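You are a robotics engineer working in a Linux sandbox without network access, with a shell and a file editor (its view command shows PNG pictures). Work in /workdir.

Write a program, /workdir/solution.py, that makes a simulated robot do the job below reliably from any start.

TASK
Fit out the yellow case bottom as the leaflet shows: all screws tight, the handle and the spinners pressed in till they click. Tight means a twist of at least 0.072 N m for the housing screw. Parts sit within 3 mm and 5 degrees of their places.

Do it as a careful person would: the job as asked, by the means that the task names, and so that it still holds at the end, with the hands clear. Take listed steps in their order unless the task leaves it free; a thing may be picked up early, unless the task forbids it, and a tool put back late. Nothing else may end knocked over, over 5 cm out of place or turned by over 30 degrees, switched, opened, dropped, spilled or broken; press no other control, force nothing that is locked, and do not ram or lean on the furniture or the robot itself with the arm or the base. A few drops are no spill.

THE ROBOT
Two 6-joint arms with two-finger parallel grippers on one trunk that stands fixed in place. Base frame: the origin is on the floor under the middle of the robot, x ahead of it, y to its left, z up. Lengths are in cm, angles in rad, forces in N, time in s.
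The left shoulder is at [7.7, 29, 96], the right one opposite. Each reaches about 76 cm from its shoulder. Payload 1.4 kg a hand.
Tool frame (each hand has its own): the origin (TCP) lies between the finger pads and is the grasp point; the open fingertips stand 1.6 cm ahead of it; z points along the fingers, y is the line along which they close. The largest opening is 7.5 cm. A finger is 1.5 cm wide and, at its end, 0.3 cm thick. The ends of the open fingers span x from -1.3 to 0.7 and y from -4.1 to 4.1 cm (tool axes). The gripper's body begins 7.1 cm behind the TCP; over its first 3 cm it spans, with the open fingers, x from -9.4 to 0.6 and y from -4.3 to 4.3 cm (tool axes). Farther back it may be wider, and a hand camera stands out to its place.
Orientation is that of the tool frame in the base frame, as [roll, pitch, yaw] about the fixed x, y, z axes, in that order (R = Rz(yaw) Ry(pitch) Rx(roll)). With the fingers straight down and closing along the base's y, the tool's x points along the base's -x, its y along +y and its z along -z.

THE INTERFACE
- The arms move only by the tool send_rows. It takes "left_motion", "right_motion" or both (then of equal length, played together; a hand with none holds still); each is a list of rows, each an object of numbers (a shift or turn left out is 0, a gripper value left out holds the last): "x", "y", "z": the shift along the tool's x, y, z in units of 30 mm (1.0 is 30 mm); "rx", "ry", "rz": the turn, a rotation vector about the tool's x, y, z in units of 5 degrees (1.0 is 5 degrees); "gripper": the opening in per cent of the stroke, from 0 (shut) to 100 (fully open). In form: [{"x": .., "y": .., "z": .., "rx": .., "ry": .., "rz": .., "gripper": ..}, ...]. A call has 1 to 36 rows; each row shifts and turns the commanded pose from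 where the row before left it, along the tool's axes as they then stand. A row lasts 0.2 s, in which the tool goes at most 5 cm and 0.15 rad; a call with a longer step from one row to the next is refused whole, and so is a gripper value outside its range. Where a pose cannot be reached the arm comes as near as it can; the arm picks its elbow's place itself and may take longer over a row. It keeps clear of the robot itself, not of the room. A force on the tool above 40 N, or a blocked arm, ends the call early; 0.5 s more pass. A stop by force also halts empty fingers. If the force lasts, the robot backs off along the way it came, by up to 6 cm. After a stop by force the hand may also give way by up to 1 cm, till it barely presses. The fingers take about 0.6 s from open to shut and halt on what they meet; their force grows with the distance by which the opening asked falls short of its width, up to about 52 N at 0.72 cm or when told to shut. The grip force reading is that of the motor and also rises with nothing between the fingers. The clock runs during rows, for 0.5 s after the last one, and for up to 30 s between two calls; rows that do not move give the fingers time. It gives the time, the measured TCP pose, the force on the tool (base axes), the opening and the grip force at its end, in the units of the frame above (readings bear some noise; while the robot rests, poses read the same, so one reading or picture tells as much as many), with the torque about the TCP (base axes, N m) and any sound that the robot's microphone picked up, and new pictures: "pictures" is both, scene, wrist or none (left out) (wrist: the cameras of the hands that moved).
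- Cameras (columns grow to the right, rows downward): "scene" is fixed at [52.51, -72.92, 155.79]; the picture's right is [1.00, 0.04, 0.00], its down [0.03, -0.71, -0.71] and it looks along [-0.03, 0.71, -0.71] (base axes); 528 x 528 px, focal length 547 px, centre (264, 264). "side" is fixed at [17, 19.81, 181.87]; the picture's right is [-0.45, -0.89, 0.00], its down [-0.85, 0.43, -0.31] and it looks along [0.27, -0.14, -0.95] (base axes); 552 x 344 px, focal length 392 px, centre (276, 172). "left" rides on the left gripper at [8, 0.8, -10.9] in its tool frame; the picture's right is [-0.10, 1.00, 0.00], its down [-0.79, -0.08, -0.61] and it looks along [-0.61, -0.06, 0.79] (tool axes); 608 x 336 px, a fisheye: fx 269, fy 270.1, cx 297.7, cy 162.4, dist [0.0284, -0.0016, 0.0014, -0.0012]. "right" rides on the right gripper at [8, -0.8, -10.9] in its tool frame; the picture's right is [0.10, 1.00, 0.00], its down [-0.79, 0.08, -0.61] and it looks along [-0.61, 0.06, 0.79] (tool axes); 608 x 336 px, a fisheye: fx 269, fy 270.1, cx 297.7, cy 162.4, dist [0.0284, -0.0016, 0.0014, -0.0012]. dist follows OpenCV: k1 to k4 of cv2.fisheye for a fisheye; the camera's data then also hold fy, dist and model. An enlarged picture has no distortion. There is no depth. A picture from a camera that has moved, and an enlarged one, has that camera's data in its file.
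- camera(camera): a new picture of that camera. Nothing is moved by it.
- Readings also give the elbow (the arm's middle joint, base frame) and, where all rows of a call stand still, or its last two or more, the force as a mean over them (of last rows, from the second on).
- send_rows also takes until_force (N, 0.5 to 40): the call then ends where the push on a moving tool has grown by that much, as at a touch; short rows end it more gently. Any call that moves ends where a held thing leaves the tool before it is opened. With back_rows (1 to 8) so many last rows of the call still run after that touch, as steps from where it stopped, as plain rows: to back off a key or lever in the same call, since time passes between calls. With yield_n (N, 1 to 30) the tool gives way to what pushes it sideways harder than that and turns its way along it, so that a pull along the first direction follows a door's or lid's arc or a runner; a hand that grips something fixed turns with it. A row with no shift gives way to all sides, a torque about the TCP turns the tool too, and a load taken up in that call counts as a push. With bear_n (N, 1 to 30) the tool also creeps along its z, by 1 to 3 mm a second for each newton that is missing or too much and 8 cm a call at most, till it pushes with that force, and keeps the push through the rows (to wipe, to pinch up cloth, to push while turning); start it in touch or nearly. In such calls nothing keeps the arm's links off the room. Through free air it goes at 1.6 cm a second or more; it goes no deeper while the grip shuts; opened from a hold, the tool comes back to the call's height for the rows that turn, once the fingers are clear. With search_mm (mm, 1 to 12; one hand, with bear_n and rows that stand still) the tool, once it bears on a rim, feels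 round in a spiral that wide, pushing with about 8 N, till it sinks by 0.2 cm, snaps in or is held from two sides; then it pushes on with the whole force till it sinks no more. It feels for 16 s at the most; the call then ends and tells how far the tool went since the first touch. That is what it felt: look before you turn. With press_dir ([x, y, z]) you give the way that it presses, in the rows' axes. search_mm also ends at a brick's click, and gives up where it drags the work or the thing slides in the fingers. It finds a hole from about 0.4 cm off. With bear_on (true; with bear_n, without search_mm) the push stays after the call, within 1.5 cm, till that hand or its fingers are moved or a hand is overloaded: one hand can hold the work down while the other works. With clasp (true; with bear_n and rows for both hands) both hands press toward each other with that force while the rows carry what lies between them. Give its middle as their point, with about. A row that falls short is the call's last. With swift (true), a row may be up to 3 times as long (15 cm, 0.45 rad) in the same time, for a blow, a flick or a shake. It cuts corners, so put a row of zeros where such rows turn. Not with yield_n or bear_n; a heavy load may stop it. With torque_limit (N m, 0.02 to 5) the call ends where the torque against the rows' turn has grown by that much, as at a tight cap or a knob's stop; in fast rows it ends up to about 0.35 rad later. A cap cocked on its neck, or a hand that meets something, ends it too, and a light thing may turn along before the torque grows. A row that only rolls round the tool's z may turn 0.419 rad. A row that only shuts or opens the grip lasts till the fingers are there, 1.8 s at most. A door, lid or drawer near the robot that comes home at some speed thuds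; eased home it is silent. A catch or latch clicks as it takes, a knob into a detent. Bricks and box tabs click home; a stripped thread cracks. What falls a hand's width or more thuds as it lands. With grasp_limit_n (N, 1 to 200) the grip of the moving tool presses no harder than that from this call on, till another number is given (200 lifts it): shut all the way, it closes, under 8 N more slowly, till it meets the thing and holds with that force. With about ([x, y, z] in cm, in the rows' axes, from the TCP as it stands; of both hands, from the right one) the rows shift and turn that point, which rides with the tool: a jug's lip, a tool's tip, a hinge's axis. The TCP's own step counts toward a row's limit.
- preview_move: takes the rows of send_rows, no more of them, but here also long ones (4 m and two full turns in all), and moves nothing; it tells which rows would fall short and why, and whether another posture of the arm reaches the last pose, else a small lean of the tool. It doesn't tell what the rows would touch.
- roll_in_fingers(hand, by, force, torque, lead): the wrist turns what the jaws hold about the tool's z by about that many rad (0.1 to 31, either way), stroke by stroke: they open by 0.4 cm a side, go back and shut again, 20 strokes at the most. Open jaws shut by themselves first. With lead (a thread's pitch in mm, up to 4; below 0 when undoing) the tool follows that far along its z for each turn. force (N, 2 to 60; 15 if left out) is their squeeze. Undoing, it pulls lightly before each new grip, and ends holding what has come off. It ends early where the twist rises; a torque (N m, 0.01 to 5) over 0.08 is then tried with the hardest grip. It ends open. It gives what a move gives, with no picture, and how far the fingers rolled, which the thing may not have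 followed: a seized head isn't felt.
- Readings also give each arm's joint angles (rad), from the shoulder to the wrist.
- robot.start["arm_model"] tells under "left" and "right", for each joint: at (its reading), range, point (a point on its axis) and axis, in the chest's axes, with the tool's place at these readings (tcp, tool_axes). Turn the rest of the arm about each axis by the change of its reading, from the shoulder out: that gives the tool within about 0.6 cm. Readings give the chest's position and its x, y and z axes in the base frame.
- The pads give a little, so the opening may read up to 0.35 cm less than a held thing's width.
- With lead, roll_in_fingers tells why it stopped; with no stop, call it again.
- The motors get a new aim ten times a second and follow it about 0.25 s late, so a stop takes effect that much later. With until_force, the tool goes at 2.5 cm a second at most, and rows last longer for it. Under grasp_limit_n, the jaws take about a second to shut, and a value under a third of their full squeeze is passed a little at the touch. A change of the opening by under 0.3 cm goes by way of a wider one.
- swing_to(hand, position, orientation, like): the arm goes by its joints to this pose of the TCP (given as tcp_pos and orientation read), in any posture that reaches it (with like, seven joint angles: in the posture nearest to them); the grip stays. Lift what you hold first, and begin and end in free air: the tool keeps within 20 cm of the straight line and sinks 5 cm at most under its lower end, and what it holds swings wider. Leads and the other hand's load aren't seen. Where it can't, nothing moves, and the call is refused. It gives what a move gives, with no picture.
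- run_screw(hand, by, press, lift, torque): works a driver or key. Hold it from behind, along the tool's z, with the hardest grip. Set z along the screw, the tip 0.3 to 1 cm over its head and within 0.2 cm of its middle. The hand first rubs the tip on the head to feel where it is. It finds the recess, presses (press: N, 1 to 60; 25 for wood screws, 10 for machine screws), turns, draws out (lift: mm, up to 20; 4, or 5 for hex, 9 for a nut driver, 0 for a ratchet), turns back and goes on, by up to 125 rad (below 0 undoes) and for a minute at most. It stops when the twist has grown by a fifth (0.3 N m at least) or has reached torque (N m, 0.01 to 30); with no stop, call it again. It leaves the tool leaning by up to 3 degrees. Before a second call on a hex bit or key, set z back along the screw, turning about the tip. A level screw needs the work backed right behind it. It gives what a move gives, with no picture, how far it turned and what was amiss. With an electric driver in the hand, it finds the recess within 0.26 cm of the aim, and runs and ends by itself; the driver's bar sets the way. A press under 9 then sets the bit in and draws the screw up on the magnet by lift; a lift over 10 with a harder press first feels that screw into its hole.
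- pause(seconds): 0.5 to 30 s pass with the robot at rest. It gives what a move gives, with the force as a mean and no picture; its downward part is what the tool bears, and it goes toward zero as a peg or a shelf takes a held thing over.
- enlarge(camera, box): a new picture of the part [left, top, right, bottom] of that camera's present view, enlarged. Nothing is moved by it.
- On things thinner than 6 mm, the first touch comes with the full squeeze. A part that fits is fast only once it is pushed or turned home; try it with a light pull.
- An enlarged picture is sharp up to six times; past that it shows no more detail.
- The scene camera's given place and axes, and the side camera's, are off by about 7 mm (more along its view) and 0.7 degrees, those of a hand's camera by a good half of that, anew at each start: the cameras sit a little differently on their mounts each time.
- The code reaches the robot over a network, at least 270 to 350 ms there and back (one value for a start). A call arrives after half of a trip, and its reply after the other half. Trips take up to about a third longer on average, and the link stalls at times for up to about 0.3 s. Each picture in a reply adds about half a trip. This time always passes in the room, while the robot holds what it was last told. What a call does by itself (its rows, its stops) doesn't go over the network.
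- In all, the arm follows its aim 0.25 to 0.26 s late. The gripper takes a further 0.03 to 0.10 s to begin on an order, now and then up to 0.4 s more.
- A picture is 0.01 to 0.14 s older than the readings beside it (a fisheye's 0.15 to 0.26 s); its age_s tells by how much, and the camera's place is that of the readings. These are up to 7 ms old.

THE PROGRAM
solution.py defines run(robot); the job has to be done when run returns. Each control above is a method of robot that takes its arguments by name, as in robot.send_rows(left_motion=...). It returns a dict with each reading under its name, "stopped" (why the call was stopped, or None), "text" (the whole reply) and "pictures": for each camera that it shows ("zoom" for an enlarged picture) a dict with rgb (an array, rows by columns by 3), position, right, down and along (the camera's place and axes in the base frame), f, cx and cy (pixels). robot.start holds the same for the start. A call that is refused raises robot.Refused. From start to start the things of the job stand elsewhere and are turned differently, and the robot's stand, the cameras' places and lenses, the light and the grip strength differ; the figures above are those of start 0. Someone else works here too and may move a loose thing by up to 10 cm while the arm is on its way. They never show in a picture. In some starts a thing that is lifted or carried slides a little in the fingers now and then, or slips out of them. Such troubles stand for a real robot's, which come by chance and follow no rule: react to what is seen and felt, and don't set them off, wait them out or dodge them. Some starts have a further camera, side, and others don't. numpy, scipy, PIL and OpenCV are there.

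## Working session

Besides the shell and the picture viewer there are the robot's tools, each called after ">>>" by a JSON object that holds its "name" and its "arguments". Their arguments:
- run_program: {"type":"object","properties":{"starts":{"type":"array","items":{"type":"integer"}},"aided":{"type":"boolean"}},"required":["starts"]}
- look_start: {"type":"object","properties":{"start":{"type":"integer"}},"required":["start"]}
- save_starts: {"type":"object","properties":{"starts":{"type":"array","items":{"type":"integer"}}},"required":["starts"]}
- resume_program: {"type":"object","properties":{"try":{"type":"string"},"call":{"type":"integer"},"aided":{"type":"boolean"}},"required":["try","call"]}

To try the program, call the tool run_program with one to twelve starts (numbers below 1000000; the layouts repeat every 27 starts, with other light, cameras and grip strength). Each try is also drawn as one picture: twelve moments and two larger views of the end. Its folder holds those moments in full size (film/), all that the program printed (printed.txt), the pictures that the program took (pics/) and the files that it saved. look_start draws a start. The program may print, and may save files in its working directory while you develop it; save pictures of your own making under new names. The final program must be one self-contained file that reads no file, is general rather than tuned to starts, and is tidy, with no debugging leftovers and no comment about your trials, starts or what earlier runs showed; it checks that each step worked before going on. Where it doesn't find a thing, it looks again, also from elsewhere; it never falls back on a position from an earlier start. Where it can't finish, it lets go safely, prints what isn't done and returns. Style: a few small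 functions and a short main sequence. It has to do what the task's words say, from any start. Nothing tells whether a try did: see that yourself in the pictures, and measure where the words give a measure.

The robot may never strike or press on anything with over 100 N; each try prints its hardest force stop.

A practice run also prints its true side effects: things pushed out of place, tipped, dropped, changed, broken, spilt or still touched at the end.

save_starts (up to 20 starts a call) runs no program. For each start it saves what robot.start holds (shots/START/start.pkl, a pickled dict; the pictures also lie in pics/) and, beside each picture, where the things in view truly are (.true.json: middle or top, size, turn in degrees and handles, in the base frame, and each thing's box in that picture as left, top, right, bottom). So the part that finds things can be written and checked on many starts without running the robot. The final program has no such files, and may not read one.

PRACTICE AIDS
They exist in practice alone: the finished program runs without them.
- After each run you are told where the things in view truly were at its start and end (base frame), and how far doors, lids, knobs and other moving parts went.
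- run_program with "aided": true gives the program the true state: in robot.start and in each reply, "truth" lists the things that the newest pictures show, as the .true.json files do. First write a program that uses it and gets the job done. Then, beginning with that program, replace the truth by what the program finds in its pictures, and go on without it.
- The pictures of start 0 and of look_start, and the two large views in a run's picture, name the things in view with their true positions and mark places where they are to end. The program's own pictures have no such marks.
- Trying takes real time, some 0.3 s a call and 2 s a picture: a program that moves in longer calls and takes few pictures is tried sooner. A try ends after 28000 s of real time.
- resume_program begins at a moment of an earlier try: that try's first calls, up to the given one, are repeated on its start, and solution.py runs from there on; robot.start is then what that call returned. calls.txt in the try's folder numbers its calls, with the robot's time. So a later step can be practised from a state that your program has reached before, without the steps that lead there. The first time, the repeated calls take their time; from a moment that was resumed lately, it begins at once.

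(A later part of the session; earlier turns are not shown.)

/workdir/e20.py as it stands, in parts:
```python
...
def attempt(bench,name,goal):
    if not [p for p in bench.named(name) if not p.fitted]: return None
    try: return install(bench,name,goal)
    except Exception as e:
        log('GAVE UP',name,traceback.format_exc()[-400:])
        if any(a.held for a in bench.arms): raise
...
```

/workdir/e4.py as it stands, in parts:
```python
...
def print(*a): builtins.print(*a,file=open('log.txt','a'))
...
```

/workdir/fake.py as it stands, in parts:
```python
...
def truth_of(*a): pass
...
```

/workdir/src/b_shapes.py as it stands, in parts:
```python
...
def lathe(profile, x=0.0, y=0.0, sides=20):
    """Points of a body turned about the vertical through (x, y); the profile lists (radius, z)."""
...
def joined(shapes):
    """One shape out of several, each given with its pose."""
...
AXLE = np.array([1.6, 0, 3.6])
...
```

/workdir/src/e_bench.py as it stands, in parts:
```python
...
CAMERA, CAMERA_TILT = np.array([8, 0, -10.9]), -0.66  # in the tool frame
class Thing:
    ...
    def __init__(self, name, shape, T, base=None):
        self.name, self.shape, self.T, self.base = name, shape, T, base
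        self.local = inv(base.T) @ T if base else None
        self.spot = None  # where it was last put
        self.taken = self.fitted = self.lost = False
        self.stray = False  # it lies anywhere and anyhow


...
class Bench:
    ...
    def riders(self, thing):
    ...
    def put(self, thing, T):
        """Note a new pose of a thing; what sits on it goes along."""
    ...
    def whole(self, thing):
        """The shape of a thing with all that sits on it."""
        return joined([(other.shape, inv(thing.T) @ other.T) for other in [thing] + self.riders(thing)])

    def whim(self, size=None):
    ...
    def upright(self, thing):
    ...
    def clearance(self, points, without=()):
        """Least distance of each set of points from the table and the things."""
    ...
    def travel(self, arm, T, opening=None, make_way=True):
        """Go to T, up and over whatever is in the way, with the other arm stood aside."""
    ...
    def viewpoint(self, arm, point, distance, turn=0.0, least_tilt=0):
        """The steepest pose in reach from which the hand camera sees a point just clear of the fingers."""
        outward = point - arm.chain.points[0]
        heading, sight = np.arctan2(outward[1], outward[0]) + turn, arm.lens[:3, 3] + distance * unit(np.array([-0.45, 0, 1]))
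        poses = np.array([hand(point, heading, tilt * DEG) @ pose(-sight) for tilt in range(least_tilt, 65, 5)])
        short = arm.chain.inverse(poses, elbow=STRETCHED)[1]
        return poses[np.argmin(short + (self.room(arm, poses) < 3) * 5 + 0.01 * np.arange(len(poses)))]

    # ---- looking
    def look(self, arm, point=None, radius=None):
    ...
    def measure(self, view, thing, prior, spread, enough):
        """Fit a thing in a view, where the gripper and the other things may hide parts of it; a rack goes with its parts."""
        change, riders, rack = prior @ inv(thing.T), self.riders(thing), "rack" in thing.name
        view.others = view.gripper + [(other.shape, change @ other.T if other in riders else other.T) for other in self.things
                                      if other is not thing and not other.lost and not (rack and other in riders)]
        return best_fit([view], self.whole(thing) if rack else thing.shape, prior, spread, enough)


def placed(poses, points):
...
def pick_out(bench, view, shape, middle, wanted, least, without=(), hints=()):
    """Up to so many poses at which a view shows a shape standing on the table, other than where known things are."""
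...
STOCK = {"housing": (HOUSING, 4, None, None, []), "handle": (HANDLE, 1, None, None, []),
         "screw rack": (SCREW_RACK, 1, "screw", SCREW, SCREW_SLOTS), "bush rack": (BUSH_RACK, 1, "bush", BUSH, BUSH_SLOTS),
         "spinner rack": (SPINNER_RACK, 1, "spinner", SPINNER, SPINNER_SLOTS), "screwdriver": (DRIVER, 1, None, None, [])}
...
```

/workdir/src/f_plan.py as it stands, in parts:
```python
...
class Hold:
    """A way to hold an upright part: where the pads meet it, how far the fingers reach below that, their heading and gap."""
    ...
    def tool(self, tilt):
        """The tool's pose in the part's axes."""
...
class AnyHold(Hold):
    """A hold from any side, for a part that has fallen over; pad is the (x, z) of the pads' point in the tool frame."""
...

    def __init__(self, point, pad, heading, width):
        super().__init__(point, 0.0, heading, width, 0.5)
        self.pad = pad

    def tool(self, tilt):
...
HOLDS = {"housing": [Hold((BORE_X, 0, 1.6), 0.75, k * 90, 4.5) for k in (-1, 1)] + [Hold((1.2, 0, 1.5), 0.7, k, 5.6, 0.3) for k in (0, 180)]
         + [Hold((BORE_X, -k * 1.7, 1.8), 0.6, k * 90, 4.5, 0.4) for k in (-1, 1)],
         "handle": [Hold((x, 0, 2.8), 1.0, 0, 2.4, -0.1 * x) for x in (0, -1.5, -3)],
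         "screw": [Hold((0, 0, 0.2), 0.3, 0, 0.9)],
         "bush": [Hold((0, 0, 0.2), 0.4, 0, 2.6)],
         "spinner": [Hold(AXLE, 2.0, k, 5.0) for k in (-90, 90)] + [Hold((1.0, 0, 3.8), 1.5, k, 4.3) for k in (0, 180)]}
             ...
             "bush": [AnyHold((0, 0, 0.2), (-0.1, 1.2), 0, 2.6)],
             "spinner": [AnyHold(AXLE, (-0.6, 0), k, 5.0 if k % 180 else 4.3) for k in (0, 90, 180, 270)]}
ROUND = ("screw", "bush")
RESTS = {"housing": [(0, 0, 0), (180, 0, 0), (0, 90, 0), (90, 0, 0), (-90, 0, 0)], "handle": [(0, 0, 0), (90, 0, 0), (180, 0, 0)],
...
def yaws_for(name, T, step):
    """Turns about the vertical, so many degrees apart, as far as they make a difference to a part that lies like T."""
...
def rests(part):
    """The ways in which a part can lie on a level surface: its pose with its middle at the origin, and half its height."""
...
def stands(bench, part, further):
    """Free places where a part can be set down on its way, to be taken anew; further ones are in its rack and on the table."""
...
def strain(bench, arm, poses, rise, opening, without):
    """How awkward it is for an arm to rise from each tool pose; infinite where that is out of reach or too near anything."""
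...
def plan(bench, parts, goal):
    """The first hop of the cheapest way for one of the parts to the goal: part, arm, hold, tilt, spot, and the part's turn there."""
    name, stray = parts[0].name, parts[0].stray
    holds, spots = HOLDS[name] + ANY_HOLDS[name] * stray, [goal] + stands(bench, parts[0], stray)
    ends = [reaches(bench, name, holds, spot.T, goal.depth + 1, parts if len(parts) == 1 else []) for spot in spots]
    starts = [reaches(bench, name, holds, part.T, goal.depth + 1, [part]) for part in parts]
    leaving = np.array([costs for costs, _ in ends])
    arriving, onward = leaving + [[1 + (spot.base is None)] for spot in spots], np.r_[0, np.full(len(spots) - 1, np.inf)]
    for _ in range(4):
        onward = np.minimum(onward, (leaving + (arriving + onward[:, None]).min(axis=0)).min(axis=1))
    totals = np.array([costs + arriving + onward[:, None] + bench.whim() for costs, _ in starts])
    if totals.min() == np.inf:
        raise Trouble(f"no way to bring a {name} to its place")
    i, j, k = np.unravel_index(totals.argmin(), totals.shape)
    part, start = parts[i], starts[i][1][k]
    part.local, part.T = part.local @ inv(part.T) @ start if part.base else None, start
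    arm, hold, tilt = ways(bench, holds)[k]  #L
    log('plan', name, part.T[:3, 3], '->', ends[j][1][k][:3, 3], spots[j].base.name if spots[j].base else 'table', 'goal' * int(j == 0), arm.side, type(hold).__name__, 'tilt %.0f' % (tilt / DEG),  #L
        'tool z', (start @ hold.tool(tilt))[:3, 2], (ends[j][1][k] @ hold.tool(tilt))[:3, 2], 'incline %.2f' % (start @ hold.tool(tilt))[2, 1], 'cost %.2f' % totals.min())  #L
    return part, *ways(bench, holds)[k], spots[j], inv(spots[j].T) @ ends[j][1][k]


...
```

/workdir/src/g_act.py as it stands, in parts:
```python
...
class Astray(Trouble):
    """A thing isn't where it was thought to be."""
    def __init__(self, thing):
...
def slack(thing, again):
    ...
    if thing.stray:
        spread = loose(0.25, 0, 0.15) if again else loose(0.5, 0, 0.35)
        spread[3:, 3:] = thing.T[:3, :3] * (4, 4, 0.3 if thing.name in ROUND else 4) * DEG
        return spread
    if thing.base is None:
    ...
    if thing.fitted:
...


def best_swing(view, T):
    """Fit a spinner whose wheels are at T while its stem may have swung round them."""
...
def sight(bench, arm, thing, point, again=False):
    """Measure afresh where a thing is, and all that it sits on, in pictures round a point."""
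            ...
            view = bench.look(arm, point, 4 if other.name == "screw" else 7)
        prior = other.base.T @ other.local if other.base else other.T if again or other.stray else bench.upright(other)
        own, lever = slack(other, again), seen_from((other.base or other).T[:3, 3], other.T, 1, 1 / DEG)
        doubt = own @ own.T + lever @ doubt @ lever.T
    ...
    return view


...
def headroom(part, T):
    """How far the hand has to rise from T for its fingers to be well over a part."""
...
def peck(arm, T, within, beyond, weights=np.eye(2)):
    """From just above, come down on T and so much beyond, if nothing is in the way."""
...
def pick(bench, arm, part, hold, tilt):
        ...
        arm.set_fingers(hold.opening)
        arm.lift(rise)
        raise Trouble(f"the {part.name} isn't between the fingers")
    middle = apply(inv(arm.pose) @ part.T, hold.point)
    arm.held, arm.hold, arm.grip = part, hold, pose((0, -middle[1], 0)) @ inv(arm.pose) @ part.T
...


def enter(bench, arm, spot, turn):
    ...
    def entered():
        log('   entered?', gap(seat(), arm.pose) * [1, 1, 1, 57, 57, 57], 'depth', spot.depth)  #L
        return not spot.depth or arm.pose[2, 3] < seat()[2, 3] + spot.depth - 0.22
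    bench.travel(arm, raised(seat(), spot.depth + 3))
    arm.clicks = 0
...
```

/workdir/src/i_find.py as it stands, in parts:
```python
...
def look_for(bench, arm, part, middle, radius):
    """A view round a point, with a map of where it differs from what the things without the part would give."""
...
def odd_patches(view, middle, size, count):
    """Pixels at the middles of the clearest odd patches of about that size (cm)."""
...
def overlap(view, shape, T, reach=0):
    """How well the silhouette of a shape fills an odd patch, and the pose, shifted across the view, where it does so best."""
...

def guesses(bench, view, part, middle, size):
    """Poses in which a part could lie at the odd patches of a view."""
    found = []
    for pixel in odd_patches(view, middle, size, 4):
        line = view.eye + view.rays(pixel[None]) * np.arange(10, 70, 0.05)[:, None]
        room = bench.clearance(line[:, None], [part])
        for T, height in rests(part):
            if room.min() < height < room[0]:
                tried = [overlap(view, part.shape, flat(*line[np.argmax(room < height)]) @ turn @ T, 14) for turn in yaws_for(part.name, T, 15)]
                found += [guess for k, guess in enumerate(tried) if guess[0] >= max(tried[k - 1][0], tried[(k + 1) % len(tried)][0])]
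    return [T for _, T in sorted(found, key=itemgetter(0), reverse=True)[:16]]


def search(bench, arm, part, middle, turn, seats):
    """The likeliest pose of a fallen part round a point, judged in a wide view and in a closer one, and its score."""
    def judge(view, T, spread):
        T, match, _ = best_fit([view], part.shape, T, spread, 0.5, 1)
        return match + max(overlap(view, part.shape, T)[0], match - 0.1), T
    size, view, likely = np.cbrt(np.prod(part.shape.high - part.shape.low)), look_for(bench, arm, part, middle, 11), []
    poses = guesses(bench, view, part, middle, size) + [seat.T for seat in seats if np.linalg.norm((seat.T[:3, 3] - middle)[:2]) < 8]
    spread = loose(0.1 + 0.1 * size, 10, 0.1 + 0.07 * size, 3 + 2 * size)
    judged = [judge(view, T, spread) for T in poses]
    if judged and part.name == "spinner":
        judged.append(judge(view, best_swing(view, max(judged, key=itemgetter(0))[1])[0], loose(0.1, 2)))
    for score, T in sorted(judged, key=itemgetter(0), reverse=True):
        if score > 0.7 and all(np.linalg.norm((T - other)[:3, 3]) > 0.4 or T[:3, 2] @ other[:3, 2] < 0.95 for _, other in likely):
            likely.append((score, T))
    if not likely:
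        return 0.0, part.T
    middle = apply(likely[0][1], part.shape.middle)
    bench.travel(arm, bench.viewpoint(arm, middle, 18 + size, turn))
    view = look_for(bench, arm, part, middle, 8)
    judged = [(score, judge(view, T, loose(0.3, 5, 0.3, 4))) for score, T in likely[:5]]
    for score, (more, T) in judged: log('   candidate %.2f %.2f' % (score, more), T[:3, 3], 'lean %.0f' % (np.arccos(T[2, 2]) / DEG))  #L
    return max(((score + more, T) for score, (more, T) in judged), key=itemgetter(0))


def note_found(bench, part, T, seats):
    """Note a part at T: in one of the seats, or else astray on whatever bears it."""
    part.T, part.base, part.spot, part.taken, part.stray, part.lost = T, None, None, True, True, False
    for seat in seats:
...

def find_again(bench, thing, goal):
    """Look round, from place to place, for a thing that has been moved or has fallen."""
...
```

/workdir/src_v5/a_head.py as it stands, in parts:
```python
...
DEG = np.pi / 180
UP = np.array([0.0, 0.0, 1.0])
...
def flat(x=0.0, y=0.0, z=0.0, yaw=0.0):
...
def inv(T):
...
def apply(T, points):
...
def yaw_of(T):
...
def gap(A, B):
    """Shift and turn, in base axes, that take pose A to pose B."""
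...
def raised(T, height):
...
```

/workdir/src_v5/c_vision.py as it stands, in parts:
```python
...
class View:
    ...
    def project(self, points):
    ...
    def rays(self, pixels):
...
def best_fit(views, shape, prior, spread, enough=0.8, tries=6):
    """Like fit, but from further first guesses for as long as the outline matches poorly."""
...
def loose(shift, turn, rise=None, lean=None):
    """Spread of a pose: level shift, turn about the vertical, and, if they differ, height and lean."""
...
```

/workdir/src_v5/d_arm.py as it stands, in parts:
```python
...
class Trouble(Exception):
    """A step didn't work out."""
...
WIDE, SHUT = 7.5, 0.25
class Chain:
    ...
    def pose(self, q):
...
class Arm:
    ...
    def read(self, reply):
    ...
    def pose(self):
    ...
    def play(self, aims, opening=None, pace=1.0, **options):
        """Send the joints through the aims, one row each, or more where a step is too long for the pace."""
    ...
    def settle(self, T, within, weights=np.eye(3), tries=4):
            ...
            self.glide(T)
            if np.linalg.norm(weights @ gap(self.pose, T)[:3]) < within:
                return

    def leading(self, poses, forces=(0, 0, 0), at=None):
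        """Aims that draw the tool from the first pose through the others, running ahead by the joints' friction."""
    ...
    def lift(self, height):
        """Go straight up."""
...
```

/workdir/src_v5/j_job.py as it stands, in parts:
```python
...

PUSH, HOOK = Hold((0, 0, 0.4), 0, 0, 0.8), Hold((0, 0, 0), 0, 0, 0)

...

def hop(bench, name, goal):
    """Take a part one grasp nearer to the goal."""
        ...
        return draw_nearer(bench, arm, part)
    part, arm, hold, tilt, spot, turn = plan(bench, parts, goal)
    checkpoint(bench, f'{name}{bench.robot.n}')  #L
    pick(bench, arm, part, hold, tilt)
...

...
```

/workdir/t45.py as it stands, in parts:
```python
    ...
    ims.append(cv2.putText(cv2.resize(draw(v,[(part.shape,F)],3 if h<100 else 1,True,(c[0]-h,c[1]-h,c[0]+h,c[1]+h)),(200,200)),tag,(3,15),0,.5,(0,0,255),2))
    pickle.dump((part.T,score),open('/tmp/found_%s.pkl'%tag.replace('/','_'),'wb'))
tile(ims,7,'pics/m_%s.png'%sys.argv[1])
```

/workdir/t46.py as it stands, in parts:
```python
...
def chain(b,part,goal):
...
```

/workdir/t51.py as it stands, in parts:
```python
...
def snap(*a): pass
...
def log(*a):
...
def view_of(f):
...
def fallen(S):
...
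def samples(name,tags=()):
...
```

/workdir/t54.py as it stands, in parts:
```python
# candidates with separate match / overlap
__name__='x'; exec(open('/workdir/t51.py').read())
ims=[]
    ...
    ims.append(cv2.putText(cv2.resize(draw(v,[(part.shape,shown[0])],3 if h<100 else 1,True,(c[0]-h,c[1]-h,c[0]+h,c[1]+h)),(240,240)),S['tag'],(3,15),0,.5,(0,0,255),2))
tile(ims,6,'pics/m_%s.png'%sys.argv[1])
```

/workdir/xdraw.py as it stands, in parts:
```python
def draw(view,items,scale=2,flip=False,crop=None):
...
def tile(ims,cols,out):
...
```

```bash
cd /workdir; python3 - <<'E'
def sub(p,*pairs):
    s=open(p).read()
    for a,b in zip(pairs[::2],pairs[1::2]):
        assert s.count(a)==1,(p,a,s.count(a)); s=s.replace(a,b)
    open(p,'w').write(s)
def between(p,a,b):
    s=open(p).read(); return s[s.index(a):s.index(b)] if b else s[s.index(a):]
sub('src/d_arm.py','''            if np.linalg.norm(weights @ gap(self.pose, T)[:3]) < within:
                return
''','''            miss = gap(self.pose, T)
            if np.linalg.norm(weights @ miss[:3]) < within:
                break
        if np.linalg.norm(weights @ miss[:3]) > 0.9 or np.linalg.norm(miss[3:]) > 5 * DEG:
            raise Trouble(f"the {self.side} hand doesn't get to its place")
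''')
sub('src/e_bench.py','''        self.stray = False  # it lies anywhere and anyhow
''','''        self.stray = False  # it lies anywhere and anyhow, on its base or beside it
        self.finds = []  # the poses in which it has been found after going astray
''','''        return joined([(other.shape, inv(thing.T) @ other.T) for other in [thing] + self.riders(thing)])
''','''        return joined([(other.shape, inv(thing.T) @ other.T) for other in [thing] + self.riders(thing) if other is thing or not other.stray])

    def landmark(self, point):
        """The case or rack that is nearest to a point, if one is near."""
        def distance(thing):
            local = apply(inv(thing.T), point)
            return np.linalg.norm(local - np.clip(local, thing.shape.low, thing.shape.high))
        nearest = min((thing for thing in self.things if thing.name == "case" or "rack" in thing.name), key=distance)
        return nearest if distance(nearest) < 5 else None
''','''        return poses[np.argmin(short + (self.room(arm, poses) < 3) * 5 + 0.01 * np.arange(len(poses)))]
''','''        cramped = np.linalg.norm((placed(poses, CAMERA[None])[:, 0] - arm.chain.points[0])[:, :2], axis=1) < 14
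        return poses[np.argmin(short + 5 * (cramped | (self.room(arm, poses) < 3)) + 0.01 * np.arange(len(poses)))]
''','''not (rack and other in riders)]''','''not (rack and other in riders and not other.stray)]''')
sub('src/f_plan.py','''             "spinner": [AnyHold(AXLE, (-0.6, 0), k, 5.0 if k % 180 else 4.3) for k in (0, 90, 180, 270)]}''',
'''             "spinner": [AnyHold(AXLE, (-0.6, 0), k, 5.0 if k % 180 else 4.3) for k in (0, 90, 180, 270)]
             + [AnyHold(AXLE, (-0.3, 1.4), k, 5.0, 0.9) for k in (90, 270)]}''',
'''    def __init__(self, point, pad, heading, width):
        super().__init__(point, 0.0, heading, width, 0.5)''','''    def __init__(self, point, pad, heading, width, cost=0.5):
        super().__init__(point, 0.0, heading, width, cost)''',
'''    """The first hop of the cheapest way for one of the parts to the goal: part, arm, hold, tilt, spot, and the part's turn there."""''',
'''    """The first hop of the cheapest way, if any, for one of the parts to the goal: part, arm, hold, tilt, spot, and its turn there."""''',
'''        raise Trouble(f"no way to bring a {name} to its place")
''','''        return None
''')
sub('src/g_act.py','''        spread = loose(0.25, 0, 0.15) if again else loose(0.5, 0, 0.35)
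''','''        spread = loose(0.25, 0, 0.15) if again else loose(0.5, 0, 0.35)
        spread[2, 2] /= 2.5 if thing.base and thing.name in ROUND else 1
''','''        prior = other.base.T @ other.local if other.base else other.T if again or other.stray else bench.upright(other)
''','''        prior = other.T if other.stray else other.base.T @ other.local if other.base else other.T if again else bench.upright(other)
''','''        arm.lift(rise)
        raise Trouble(f"the {part.name} isn't between the fingers")''','''        arm.lift(rise)
        part.lost = stray
        raise Trouble(f"the {part.name} isn't between the fingers")''',
'''        return not spot.depth or arm.pose[2, 3] < seat()[2, 3] + spot.depth - 0.22
''','''        over = gap(seat(), arm.pose)
        return not spot.depth or over[2] < spot.depth - 0.22 and np.linalg.norm(over[:2]) < 0.6
''')
p='src/i_find.py'
sub(p,between(p,'def guesses',None),'''def guesses(bench, view, part, middle, size):
    """Poses in which a part could lie at the odd patches of a view: on what is straight under it, or against what is nearest."""
    found = []
    for pixel in odd_patches(view, middle, size, 5):
        line = view.eye + view.rays(pixel[None]) * np.arange(10, 70, 0.1)[:, None]
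        room = bench.clearance(line[:, None], [part])
        for T, height in rests(part):
            against, on = np.argmax(room < height), np.argmax(bench.clearance(line[:, None] - height * UP, [part]) < 0)
            for place in line[[k for k in ([on] if on - against < 5 else [on, against]) if k]]:
                tried = [overlap(view, part.shape, flat(*place) @ turn @ T, 14) for turn in yaws_for(part.name, T, 15)]
                found += [guess for k, guess in enumerate(tried) if guess[0] >= max(tried[k - 1][0], tried[(k + 1) % len(tried)][0])]
    return [T for _, T in sorted(found, key=itemgetter(0), reverse=True)[:20]]


def alike(A, B, distance):
    return np.linalg.norm((A - B)[:3, 3]) < distance and A[:3, 2] @ B[:3, 2] > 0.95


def judge(view, part, T, spread):
    """Fit a fallen part near T; its score is lowered by the way from where it was lost and by earlier finds that led nowhere."""
    T, match, _ = best_fit([view], part.shape, T, spread, 0.5, 1)
    filled = max(overlap(view, part.shape, T)[0], (match - 0.1) * (part.name not in ROUND))
    doubt = 0.008 * np.linalg.norm((T - part.T)[:2, 3]) + 0.1 * sum(alike(T, other, 1.5) for other in part.finds)
    return match + filled + 0.1 * (T[2, 2] > 0.98) - doubt, T


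def search(bench, arm, part, middle, turn, seats):
    """The likeliest pose of a fallen part round a point, judged in a wide view and in a closer one, and its score."""
    size, wide, likely = np.cbrt(np.prod(part.shape.high - part.shape.low)), look_for(bench, arm, part, middle, 11), []
    poses = guesses(bench, wide, part, middle, size) + [seat.T for seat in seats if np.linalg.norm((seat.T[:3, 3] - middle)[:2]) < 8]
    judged = [judge(wide, part, T, loose(0.1 + 0.1 * size, 10, 0.07 * size + 0.05, 3 + 2 * size)) for T in poses]
    if judged and part.name == "spinner":
        judged.append(judge(wide, part, best_swing(wide, max(judged, key=itemgetter(0))[1])[0], loose(0.1, 2)))
    for score, T in sorted(judged, key=itemgetter(0), reverse=True):
        if score > 0.65 and not any(alike(T, other, 0.4) for _, other in likely):
            likely.append((score, T))
    if not likely:
        return 0.0, part.T
    middle = apply(likely[0][1], part.shape.middle)
    mark = bench.landmark(middle) or part
    before, spread = mark.T, loose(0.2 + 0.03 * size, 5, 0.1 + 0.05 * size, 4)
    bench.travel(arm, bench.viewpoint(arm, middle, 18 + size, turn))
    close = look_for(bench, arm, part, middle, 8)
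    judged = [(score, judge(close, part, mark.T @ inv(before) @ T, spread)) for score, T in likely[:6]]
    for score, (more, T) in judged: log('   candidate %.2f %.2f' % (score, more), T[:3, 3], 'lean %.0f' % (np.arccos(T[2, 2]) / DEG))  #L
    score, T = max(((score + more, T) for score, (more, T) in judged), key=itemgetter(0))
    return score, best_swing(close, T)[0] if part.name == "spinner" else T


def note_found(bench, part, T, seats):
    """Note a part at T: in one of the seats, or else astray on whatever bears it."""
    part.finds.append(T)
    part.T, part.base, part.spot, part.taken, part.stray, part.lost = T, bench.landmark(T[:3, 3]), None, True, True, False
    for seat in seats:
        off = inv(seat.T) @ T
        if np.linalg.norm(off[:2, 3]) < 0.3 and -0.8 < off[2, 3] < 0.4 and off[2, 2] > np.cos(7 * DEG):
            part.base, part.spot, part.stray, part.local = seat.base, seat, False, seat.local @ flat(z=min(0, off[2, 3]), yaw=yaw_of(off))
            return
    drops = np.arange(-0.4, 0.4, 0.02)
    points = apply(T, part.shape.points)
    room = bench.clearance(points[points[:, 2] < points[:, 2].min() + 0.2] - drops[:, None, None] * UP, [part])
    if room[0] > 0 > room[-1]:
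        part.T = raised(T, -drops[np.argmax(room < 0)])
    part.local = inv(part.base.T) @ part.T if part.base else None


def find_again(bench, thing, goal):
    """Look round, from place to place, for a thing that has been moved or has fallen."""
    last, best, is_part = thing.T[:3, 3], (1.5, None), thing.name in HOLDS
    arm = min(bench.arms, key=lambda arm: np.linalg.norm(last - arm.chain.points[0]) - 100 * bool(arm.held))
    seats = [goal] * (thing.name in ROUND) + [spot for spot in stands(bench, thing, True) if spot.depth] if is_part else []
    if is_part:
        thing.base = None
    log('FIND', thing.name, last); truth_of(bench, thing, True)  #L
    for x, y, turn in ((0, 0, 0), (0, 0, -0.7), (-9, 0, 0), (0, 0, 0.7), (0, 11, 0), (0, -11, 0), (9, 0, 0), (-12, 11, 0), (-12, -11, 0), (-19, 0, 0),
                       (8, 14, 0), (8, -14, 0)):
        middle = np.r_[max(last[0] + x, 33), last[1] + y, bench.table + 2]
        try:
            bench.travel(arm, bench.viewpoint(arm, middle, 27 if is_part else 34, turn), None if arm.held else WIDE)
            snap(bench, arm, middle, 11, f'lost{bench.robot.n}')  #L
            if (thing.name in STOCK or not is_part) and find_upright(bench, arm, thing, middle):
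                return
            if is_part:
                best = max(best, search(bench, arm, thing, middle, -turn or 0.6, seats), key=itemgetter(0))
        except Trouble as trouble:
            log('TROUBLE in search', trouble)  #L
            print(f"While looking for the {thing.name}: {trouble}")
        if best[0] > 2.2:
            break
    if best[1] is None:
        raise Trouble(f"the {thing.name} is not to be found")
    note_found(bench, thing, best[1], seats)
    log('FOUND %.2f' % best[0], thing.T[:3, 3], 'lean %.0f' % (np.arccos(thing.T[2, 2]) / DEG), 'by' if thing.stray else 'in', thing.base and thing.base.name); checkpoint(bench, f'found{bench.robot.n}')  #L
''')
sub(p,'def find_again','''def find_upright(bench, arm, thing, middle):
    """Whether a thing is seen standing on the table round a point; its new pose is noted."""
    is_part, without = thing.name in HOLDS, [thing] + bench.riders(thing)
    for T in pick_out(bench, bench.look(arm), bench.whole(thing), middle, 1, 0.72 if is_part else 0.58, without, [bench.upright(thing)]):
        about = not is_part and T[:3, 0] @ thing.T[:3, 0] < 0
        bench.put(thing, flat(*T[:2, 3], bench.table, yaw_of(T) + np.pi * about))
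        thing.spot, thing.stray, thing.lost = None, False, False
        log('FOUND upright', thing.T[:3, 3], yaw_of(thing.T) / DEG)  #L
    return not thing.lost


def find_again''')
p='src/j_job.py'
sub(p,'''PUSH, HOOK = Hold((0, 0, 0.4), 0, 0, 0.8), Hold((0, 0, 0), 0, 0, 0)''','''PUSH, HOOK, RAKE = Hold((0, 0, 0.4), 0, 0, 0.8), Hold((0, 0, 0), 0, 0, 0), Hold((0, 0, 0), 0.25, 0, 0)''',
'def hop(','''def best_sweep(bench, part):
    """The arm, tool pose and level way with which shut fingertips can best sweep a part into open room."""
    points, sweeps = apply(part.T, part.shape.points[::3]), []
    middle, height = points.mean(axis=0), np.ptp(points[:, 2])
    middle[2], ring = points[:, 2].min() + 0.1 + 0.3 * height, lathe([(radius + height / 2, 0) for radius in (0.5, 1.5, 2.5)], sides=12)
    for angle in np.arange(0, 360, 20) * DEG:
        ahead = flat(yaw=angle)[:3, 0]
        start, way = middle + (np.min((points - middle) @ ahead) - 0.9) * ahead, (3.5 + height) * ahead
        blocked = np.mean(bench.clearance(points + np.linspace(0, way, 8)[:, None] + 0.2 * UP, [part]) < 0)
        crowded = np.mean(bench.clearance((middle + way + ring)[:, None], [part]) < 0.1)
        poses = np.array([flat(*start, angle + turn) @ RAKE.tool(tilt) for turn in np.arange(0, 360, 30) * DEG for tilt in RAKE.tilts[::2]])
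        for arm in bench.arms:
            costs = sum(strain(bench, arm, flat(*share * way) @ poses, 1.5, 0.1, [part] * (share > 0)) for share in (0, 0.3, 0.6, 1)) / 4
            costs += 4 * blocked + 4 * crowded - 0.7 * np.abs(poses[:, :3, 1] @ ahead)
            sweeps.append((costs.min(), arm, poses[costs.argmin()], way))
    cost, *sweep = min(sweeps, key=itemgetter(0))
    log('rake', part.name, part.T[:3, 3], 'cost %.2f' % cost, sweep[0].side, 'way', sweep[2], 'tool z', sweep[1][:3, 2])  #L
    if cost == np.inf:
        raise Astray(part)
    return sweep


def rake(bench, part):
    """Sweep a part out of a place where it can't be grasped."""
    (arm, tool, way), before = best_sweep(bench, part), apply(part.T, part.shape.middle)
    rise = headroom(part, tool)
    bench.travel(arm, raised(tool, rise + 0.5), 0.1)
    sight(bench, arm, part, before)
    peck(arm, flat(*apply(part.T, part.shape.middle) - before) @ tool, 0.2, 0.05)
    part.lost = part.taken = True
    arm.play(arm.leading(np.array([flat(*shift) @ arm.pose for shift in np.linspace(0, way, 17)])))
    arm.lift(rise)
    bench.put(part, flat(*0.7 * way) @ part.T)


def hop(''','''    part, arm, hold, tilt, spot, turn = plan(bench, parts, goal)
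''','''    step = plan(bench, parts, goal)
    if step is None:
        if part.base and not part.stray:
            raise Trouble(f"there is no way to bring a {name} to its place")
        return rake(bench, part)
    part, arm, hold, tilt, spot, turn = step
''')
E
cat > t55.py <<'E'
# whole finder + planner on the finds of run 036
__name__='x'; exec(open('/workdir/t51.py').read())
QUIET=False
def checkpoint(*a): pass
ims=[]
for S,b,part in samples(sys.argv[1],sys.argv[2:]):
    tr=fallen(S); name=S['name']; print(S['tag'],'truth',tr[:5],'last',S['last'][:2],flush=True); t=time.time(); part.finds=[]; part.base=None
    V=S['views'][-2:] if S['tag'] in('27sp254',) else S['views'][:2]
    views=[view_of(f) for f in V[::-1]]; v=views[0]; b.look=lambda *a:views.pop(); b.travel=lambda *a:0
    seats=[s for s in stands(b,part,True) if s.depth]; middle=np.r_[S['last'][:2],b.table+2]
    score,T=search(b,b.left,part,middle,0,seats); note_found(b,part,T,seats)
    print('  => %.2f'%score,apply(part.T,part.shape.middle),'lean %.0f'%(np.arccos(T[2,2])/DEG),'by' if part.stray else 'in',part.base and part.base.name,'dz %.2f'%(part.T-T)[2,3],'%.0fs'%(time.time()-t))
    pickle.dump((part.T,),open('/tmp/found_%s.pkl'%S['tag'],'wb'))
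    c=v.project(apply(T,part.shape.middle)); h=50 if name=='screw' else 80 if name=='bush' else 200; c=np.clip(c,h,608-h)
    ims.append(cv2.putText(cv2.resize(draw(v,[(part.shape,T)],3 if h<100 else 1,True,(c[0]-h,c[1]-h,c[0]+h,c[1]+h)),(260,260)),S['tag'],(3,15),0,.5,(0,0,255),2))
tile(ims,6,'pics/m_%s.png'%sys.argv[1])
E
export OMP_NUM_THREADS=1; (python3 t55.py screw > /tmp/o1.txt 2>&1 &) ; for n in spinner bush housing; do python3 t55.py $n; done > /tmp/o2.txt 2>&1; awk '/candidate/{if(++n>3)next} /truth/{n=0} {print}' /tmp/o1.txt /tmp/o2.txt
```

```text
27sc127 truth [55.7 -8.8 78.3 10.  78. ] last [54.89 -9.98]
   candidate 1.34 1.19 [55.917 -8.293 78.38 ] lean 79
   candidate 1.07 0.83 [55.93  -8.936 78.405] lean 81
   candidate 0.93 0.84 [55.765 -8.528 78.372] lean 172
  => 2.53 [56.001 -8.611 78.399] lean 79 by case dz 0.08 8s
28sc179 truth [  38.   -31.    75.9 -165.    39. ] last [ 36.66 -34.53]
   candidate 1.17 0.80 [ 36.198 -31.519  76.895] lean 10
   candidate 1.10 0.96 [ 36.471 -31.538  76.368] lean 3
   candidate 0.91 0.80 [ 36.442 -31.924  75.644] lean 169
  => 2.06 [ 36.474 -31.556  76.034] lean 3 by screw rack dz 0.00 8s
29sc151 truth [ 41.8 -10.2  74.3 -39.   78. ] last [ 39.63 -15.83]
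   candidate 1.19 1.08 [ 42.107 -11.447  74.628] lean 77
   candidate 1.10 1.06 [ 42.01  -11.479  75.371] lean 9
   candidate 0.97 0.63 [ 39.544 -10.301  74.686] lean 171
  => 2.27 [ 42.286 -11.174  74.551] lean 77 by screw rack dz 0.00 8s
30sc127 truth [ 49.9  -8.4  80.1 -73.    0. ] last [49.86 -8.21]
   candidate 1.26 1.01 [49.577 -8.469 80.239] lean 3
   candidate 1.14 0.66 [48.787 -9.18  81.849] lean 3
   candidate 0.78 0.74 [49.657 -8.372 79.627] lean 178
  => 2.27 [49.564 -8.481 80.004] lean 3 by case dz 0.10 8s
31sc148 truth [  39.9  -21.5   74.3 -158.    78. ] last [ 43.39 -26.52]
   candidate 1.35 1.20 [ 41.38  -20.335  74.505] lean 80
   candidate 1.15 0.93 [ 41.446 -20.473  74.471] lean 165
   candidate 1.08 0.91 [ 41.052 -20.834  75.66 ] lean 164
  => 2.55 [ 41.176 -20.076  74.508] lean 80 by screw rack dz 0.06 8s
32sc100 truth [ 62.1  10.1  80.1 -31.    0. ] last [61.25 10.51]
   candidate 1.38 1.64 [61.361 10.175 80.592] lean 2
   candidate 1.19 0.50 [62.065  9.651 79.949] lean 85
   candidate 0.94 0.80 [61.736 10.466 80.026] lean 78
  => 3.01 [61.354 10.164 80.317] lean 2 by case dz 0.06 8s
34sc99 truth [ 39.4 -24.8  75.5 -48.   78. ] last [ 41.08 -22.08]
   candidate 1.25 -0.01 [ 40.96  -23.099  75.829] lean 81
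   candidate 1.04 -0.09 [ 33.21  -13.63   74.668] lean 173
   candidate 0.99 0.09 [ 40.614 -23.09   76.528] lean 2
  => 1.25 [ 40.895 -23.423  75.798] lean 81 by screw rack dz 0.02 8s
36sc122 truth [ 54.  -23.7  78.8 -99.  180. ] last [ 57.94 -23.24]
   candidate 1.52 1.38 [ 54.904 -22.697  78.296] lean 176
   candidate 1.31 0.81 [ 55.221 -22.512  78.245] lean 78
   candidate 1.25 0.87 [ 55.048 -22.824  78.99 ] lean 7
  => 2.90 [ 54.92  -22.682  78.611] lean 176 by case dz -0.02 8s
37sc121 truth [  37.4  -22.9   75.5 -112.    78. ] last [ 37.64 -24.42]
   candidate 1.12 -0.01 [ 37.005 -22.997  75.258] lean 81
   candidate 1.02 0.09 [ 36.602 -22.953  75.892] lean 6
   candidate 0.96 -0.09 [ 31.222 -15.27   74.31 ] lean 80
  => 1.11 [ 36.607 -22.986  75.659] lean 6 by screw rack dz 0.10 7s
39sc105 truth [ 40.8 -20.   75.2 -70.    0. ] last [ 41.68 -21.85]
   candidate 1.50 1.47 [ 41.389 -21.03   75.298] lean 3
   candidate 1.43 1.27 [ 41.521 -20.92   75.289] lean 167
   candidate 1.30 1.31 [ 41.173 -21.274  75.952] lean 1
  => 2.97 [ 41.389 -21.012  74.963] lean 3 in screw rack dz 0.00 8s
41sc127 truth [  37.3  -17.1   75.5 -157.    78. ] last [ 36.6  -16.76]
   candidate 1.18 1.09 [ 37.256 -17.614  75.511] lean 80
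   candidate 1.02 1.04 [ 37.211 -12.43   74.616] lean 86
   candidate 0.92 0.33 [31.764 -5.761 74.614] lean 81
  => 2.27 [ 37.123 -17.312  75.533] lean 80 by screw rack dz 0.08 8s
27sp254 truth [ 43.1 -32.9  76.6  18.   85. ] last [ 55.12 -30.37]
   candidate 1.59 1.39 [ 41.512 -31.425  75.977] lean 85
   candidate 1.33 1.20 [ 41.502 -31.429  75.988] lean 72
   candidate 1.23 1.19 [ 41.467 -31.416  76.046] lean 73
  => 2.98 [ 43.34  -33.067  76.571] lean 85 by screw rack dz -0.04 17s
28sp408 truth [  58.   -39.4   77.  -175.   102. ] last [ 52.55 -35.13]
   candidate 1.22 1.43 [ 57.638 -39.135  77.68 ] lean 102
   candidate 1.13 1.23 [ 60.219 -42.678  77.109] lean 99
   candidate 1.08 1.32 [ 58.859 -39.89   77.606] lean 98
  => 2.65 [ 56.468 -41.313  77.092] lean 102 by spinner rack dz -0.02 14s
28sp444 truth [ 50.6 -19.4  76.6  57.   64. ] last [ 50.14 -12.61]
   candidate 1.31 1.32 [ 50.189 -22.987  76.238] lean 64
   candidate 1.13 1.17 [ 51.947 -20.14   75.037] lean 62
   candidate 1.12 1.16 [ 51.929 -20.241  75.047] lean 57
  => 2.63 [ 49.525 -20.576  76.724] lean 64 by bush rack dz 0.04 21s
29sp284 truth [ 69.1 -10.5  77.2 163.   61. ] last [ 63.17 -11.59]
   candidate 0.82 0.09 [ 64.357 -10.848  81.779] lean 10
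   candidate 0.74 0.09 [ 63.621 -11.009  81.372] lean 3
   candidate 0.74 0.09 [ 62.365 -11.022  81.595] lean 6
  => 0.91 [ 62.762 -11.416  83.671] lean 10 by case dz 0.00 17s
31sp240 truth [ 54.7 -35.4  78.3 -83.    4. ] last [ 56.53 -31.86]
   candidate 1.73 1.54 [ 56.583 -32.154  76.657] lean 4
   candidate 1.53 1.42 [ 56.837 -33.81   76.235] lean 26
   candidate 1.31 1.12 [ 57.378 -37.455  78.446] lean 40
  => 3.27 [ 56.796 -33.615  78.719] lean 4 in spinner rack dz 0.00 15s
35sp178 truth [ 53.2 -30.8  78.  -57.   50. ] last [ 51.42 -29.43]
   candidate 1.32 1.22 [ 51.604 -30.368  77.573] lean 50
   candidate 1.12 1.03 [ 52.215 -31.397  75.68 ] lean 17
   candidate 1.11 0.83 [ 55.634 -36.845  77.741] lean 53
  => 2.54 [ 52.937 -32.502  78.129] lean 50 by spinner rack dz 0.22 16s
36sp213 truth [ 57.  -36.5  79.  -90.    8. ] last [ 58.1  -33.44]
   candidate 1.56 1.50 [ 58.651 -33.759  76.885] lean 7
   candidate 1.46 1.51 [ 58.664 -34.206  76.649] lean 0
  => 3.06 [ 58.68 -35.41  78.84] lean 5 by spinner rack dz 0.00 16s
30bu158 truth [ 50.4 -11.5  81.3 -80.   32. ] last [ 50.49 -11.98]
   candidate 1.53 1.40 [ 49.763 -11.741  81.742] lean 30
   candidate 1.50 1.41 [ 49.765 -11.765  81.804] lean 34
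   candidate 1.46 1.11 [ 49.764 -11.793  81.937] lean 43
  => 2.94 [ 49.96  -11.719  81.397] lean 30 by case dz 0.00 7s
37bu231 truth [ 51.3  -8.6  79.6 -62.    0. ] last [50.72 -8.63]
   candidate 1.86 1.87 [50.761 -8.684 80.136] lean 0
   candidate 1.65 1.26 [50.964 -8.577 80.154] lean 54
   candidate 1.33 1.30 [50.96  -8.189 79.487] lean 172
  => 3.73 [50.761 -8.682 79.658] lean 0 by case dz -0.08 7s
41bu194 truth [ 44.8 -15.8  75.  178.   66. ] last [ 46.66 -19.17]
   candidate 1.49 1.40 [ 44.326 -16.363  75.185] lean 66
   candidate 1.44 1.35 [ 44.288 -16.415  75.353] lean 67
   candidate 1.30 1.07 [ 44.076 -16.544  75.125] lean 16
  => 2.89 [ 44.617 -16.145  75.043] lean 66 by case dz 0.02 9s
27ho63 truth [48.1 16.1 80.3 89.   0. ] last [48.56 15.61]
   candidate 1.92 1.77 [48.352 16.15  79.113] lean 1
   candidate 1.35 1.31 [47.762 16.255 81.682] lean 162
   candidate 1.33 1.38 [48.409 16.22  81.188] lean 180
  => 3.68 [48.361 16.171 80.455] lean 1 by case dz 0.24 14s
35ho62 truth [51.6 12.5 80.2 81.   6. ] last [51.76 11.69]
   candidate 1.82 1.80 [52.788 11.048 79.147] lean 5
   candidate 1.43 1.33 [52.433 11.045 80.189] lean 178
   candidate 1.34 1.29 [52.627 11.15  81.297] lean 175
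  => 3.62 [52.699 11.101 80.244] lean 5 by case dz 0.00 13s
```

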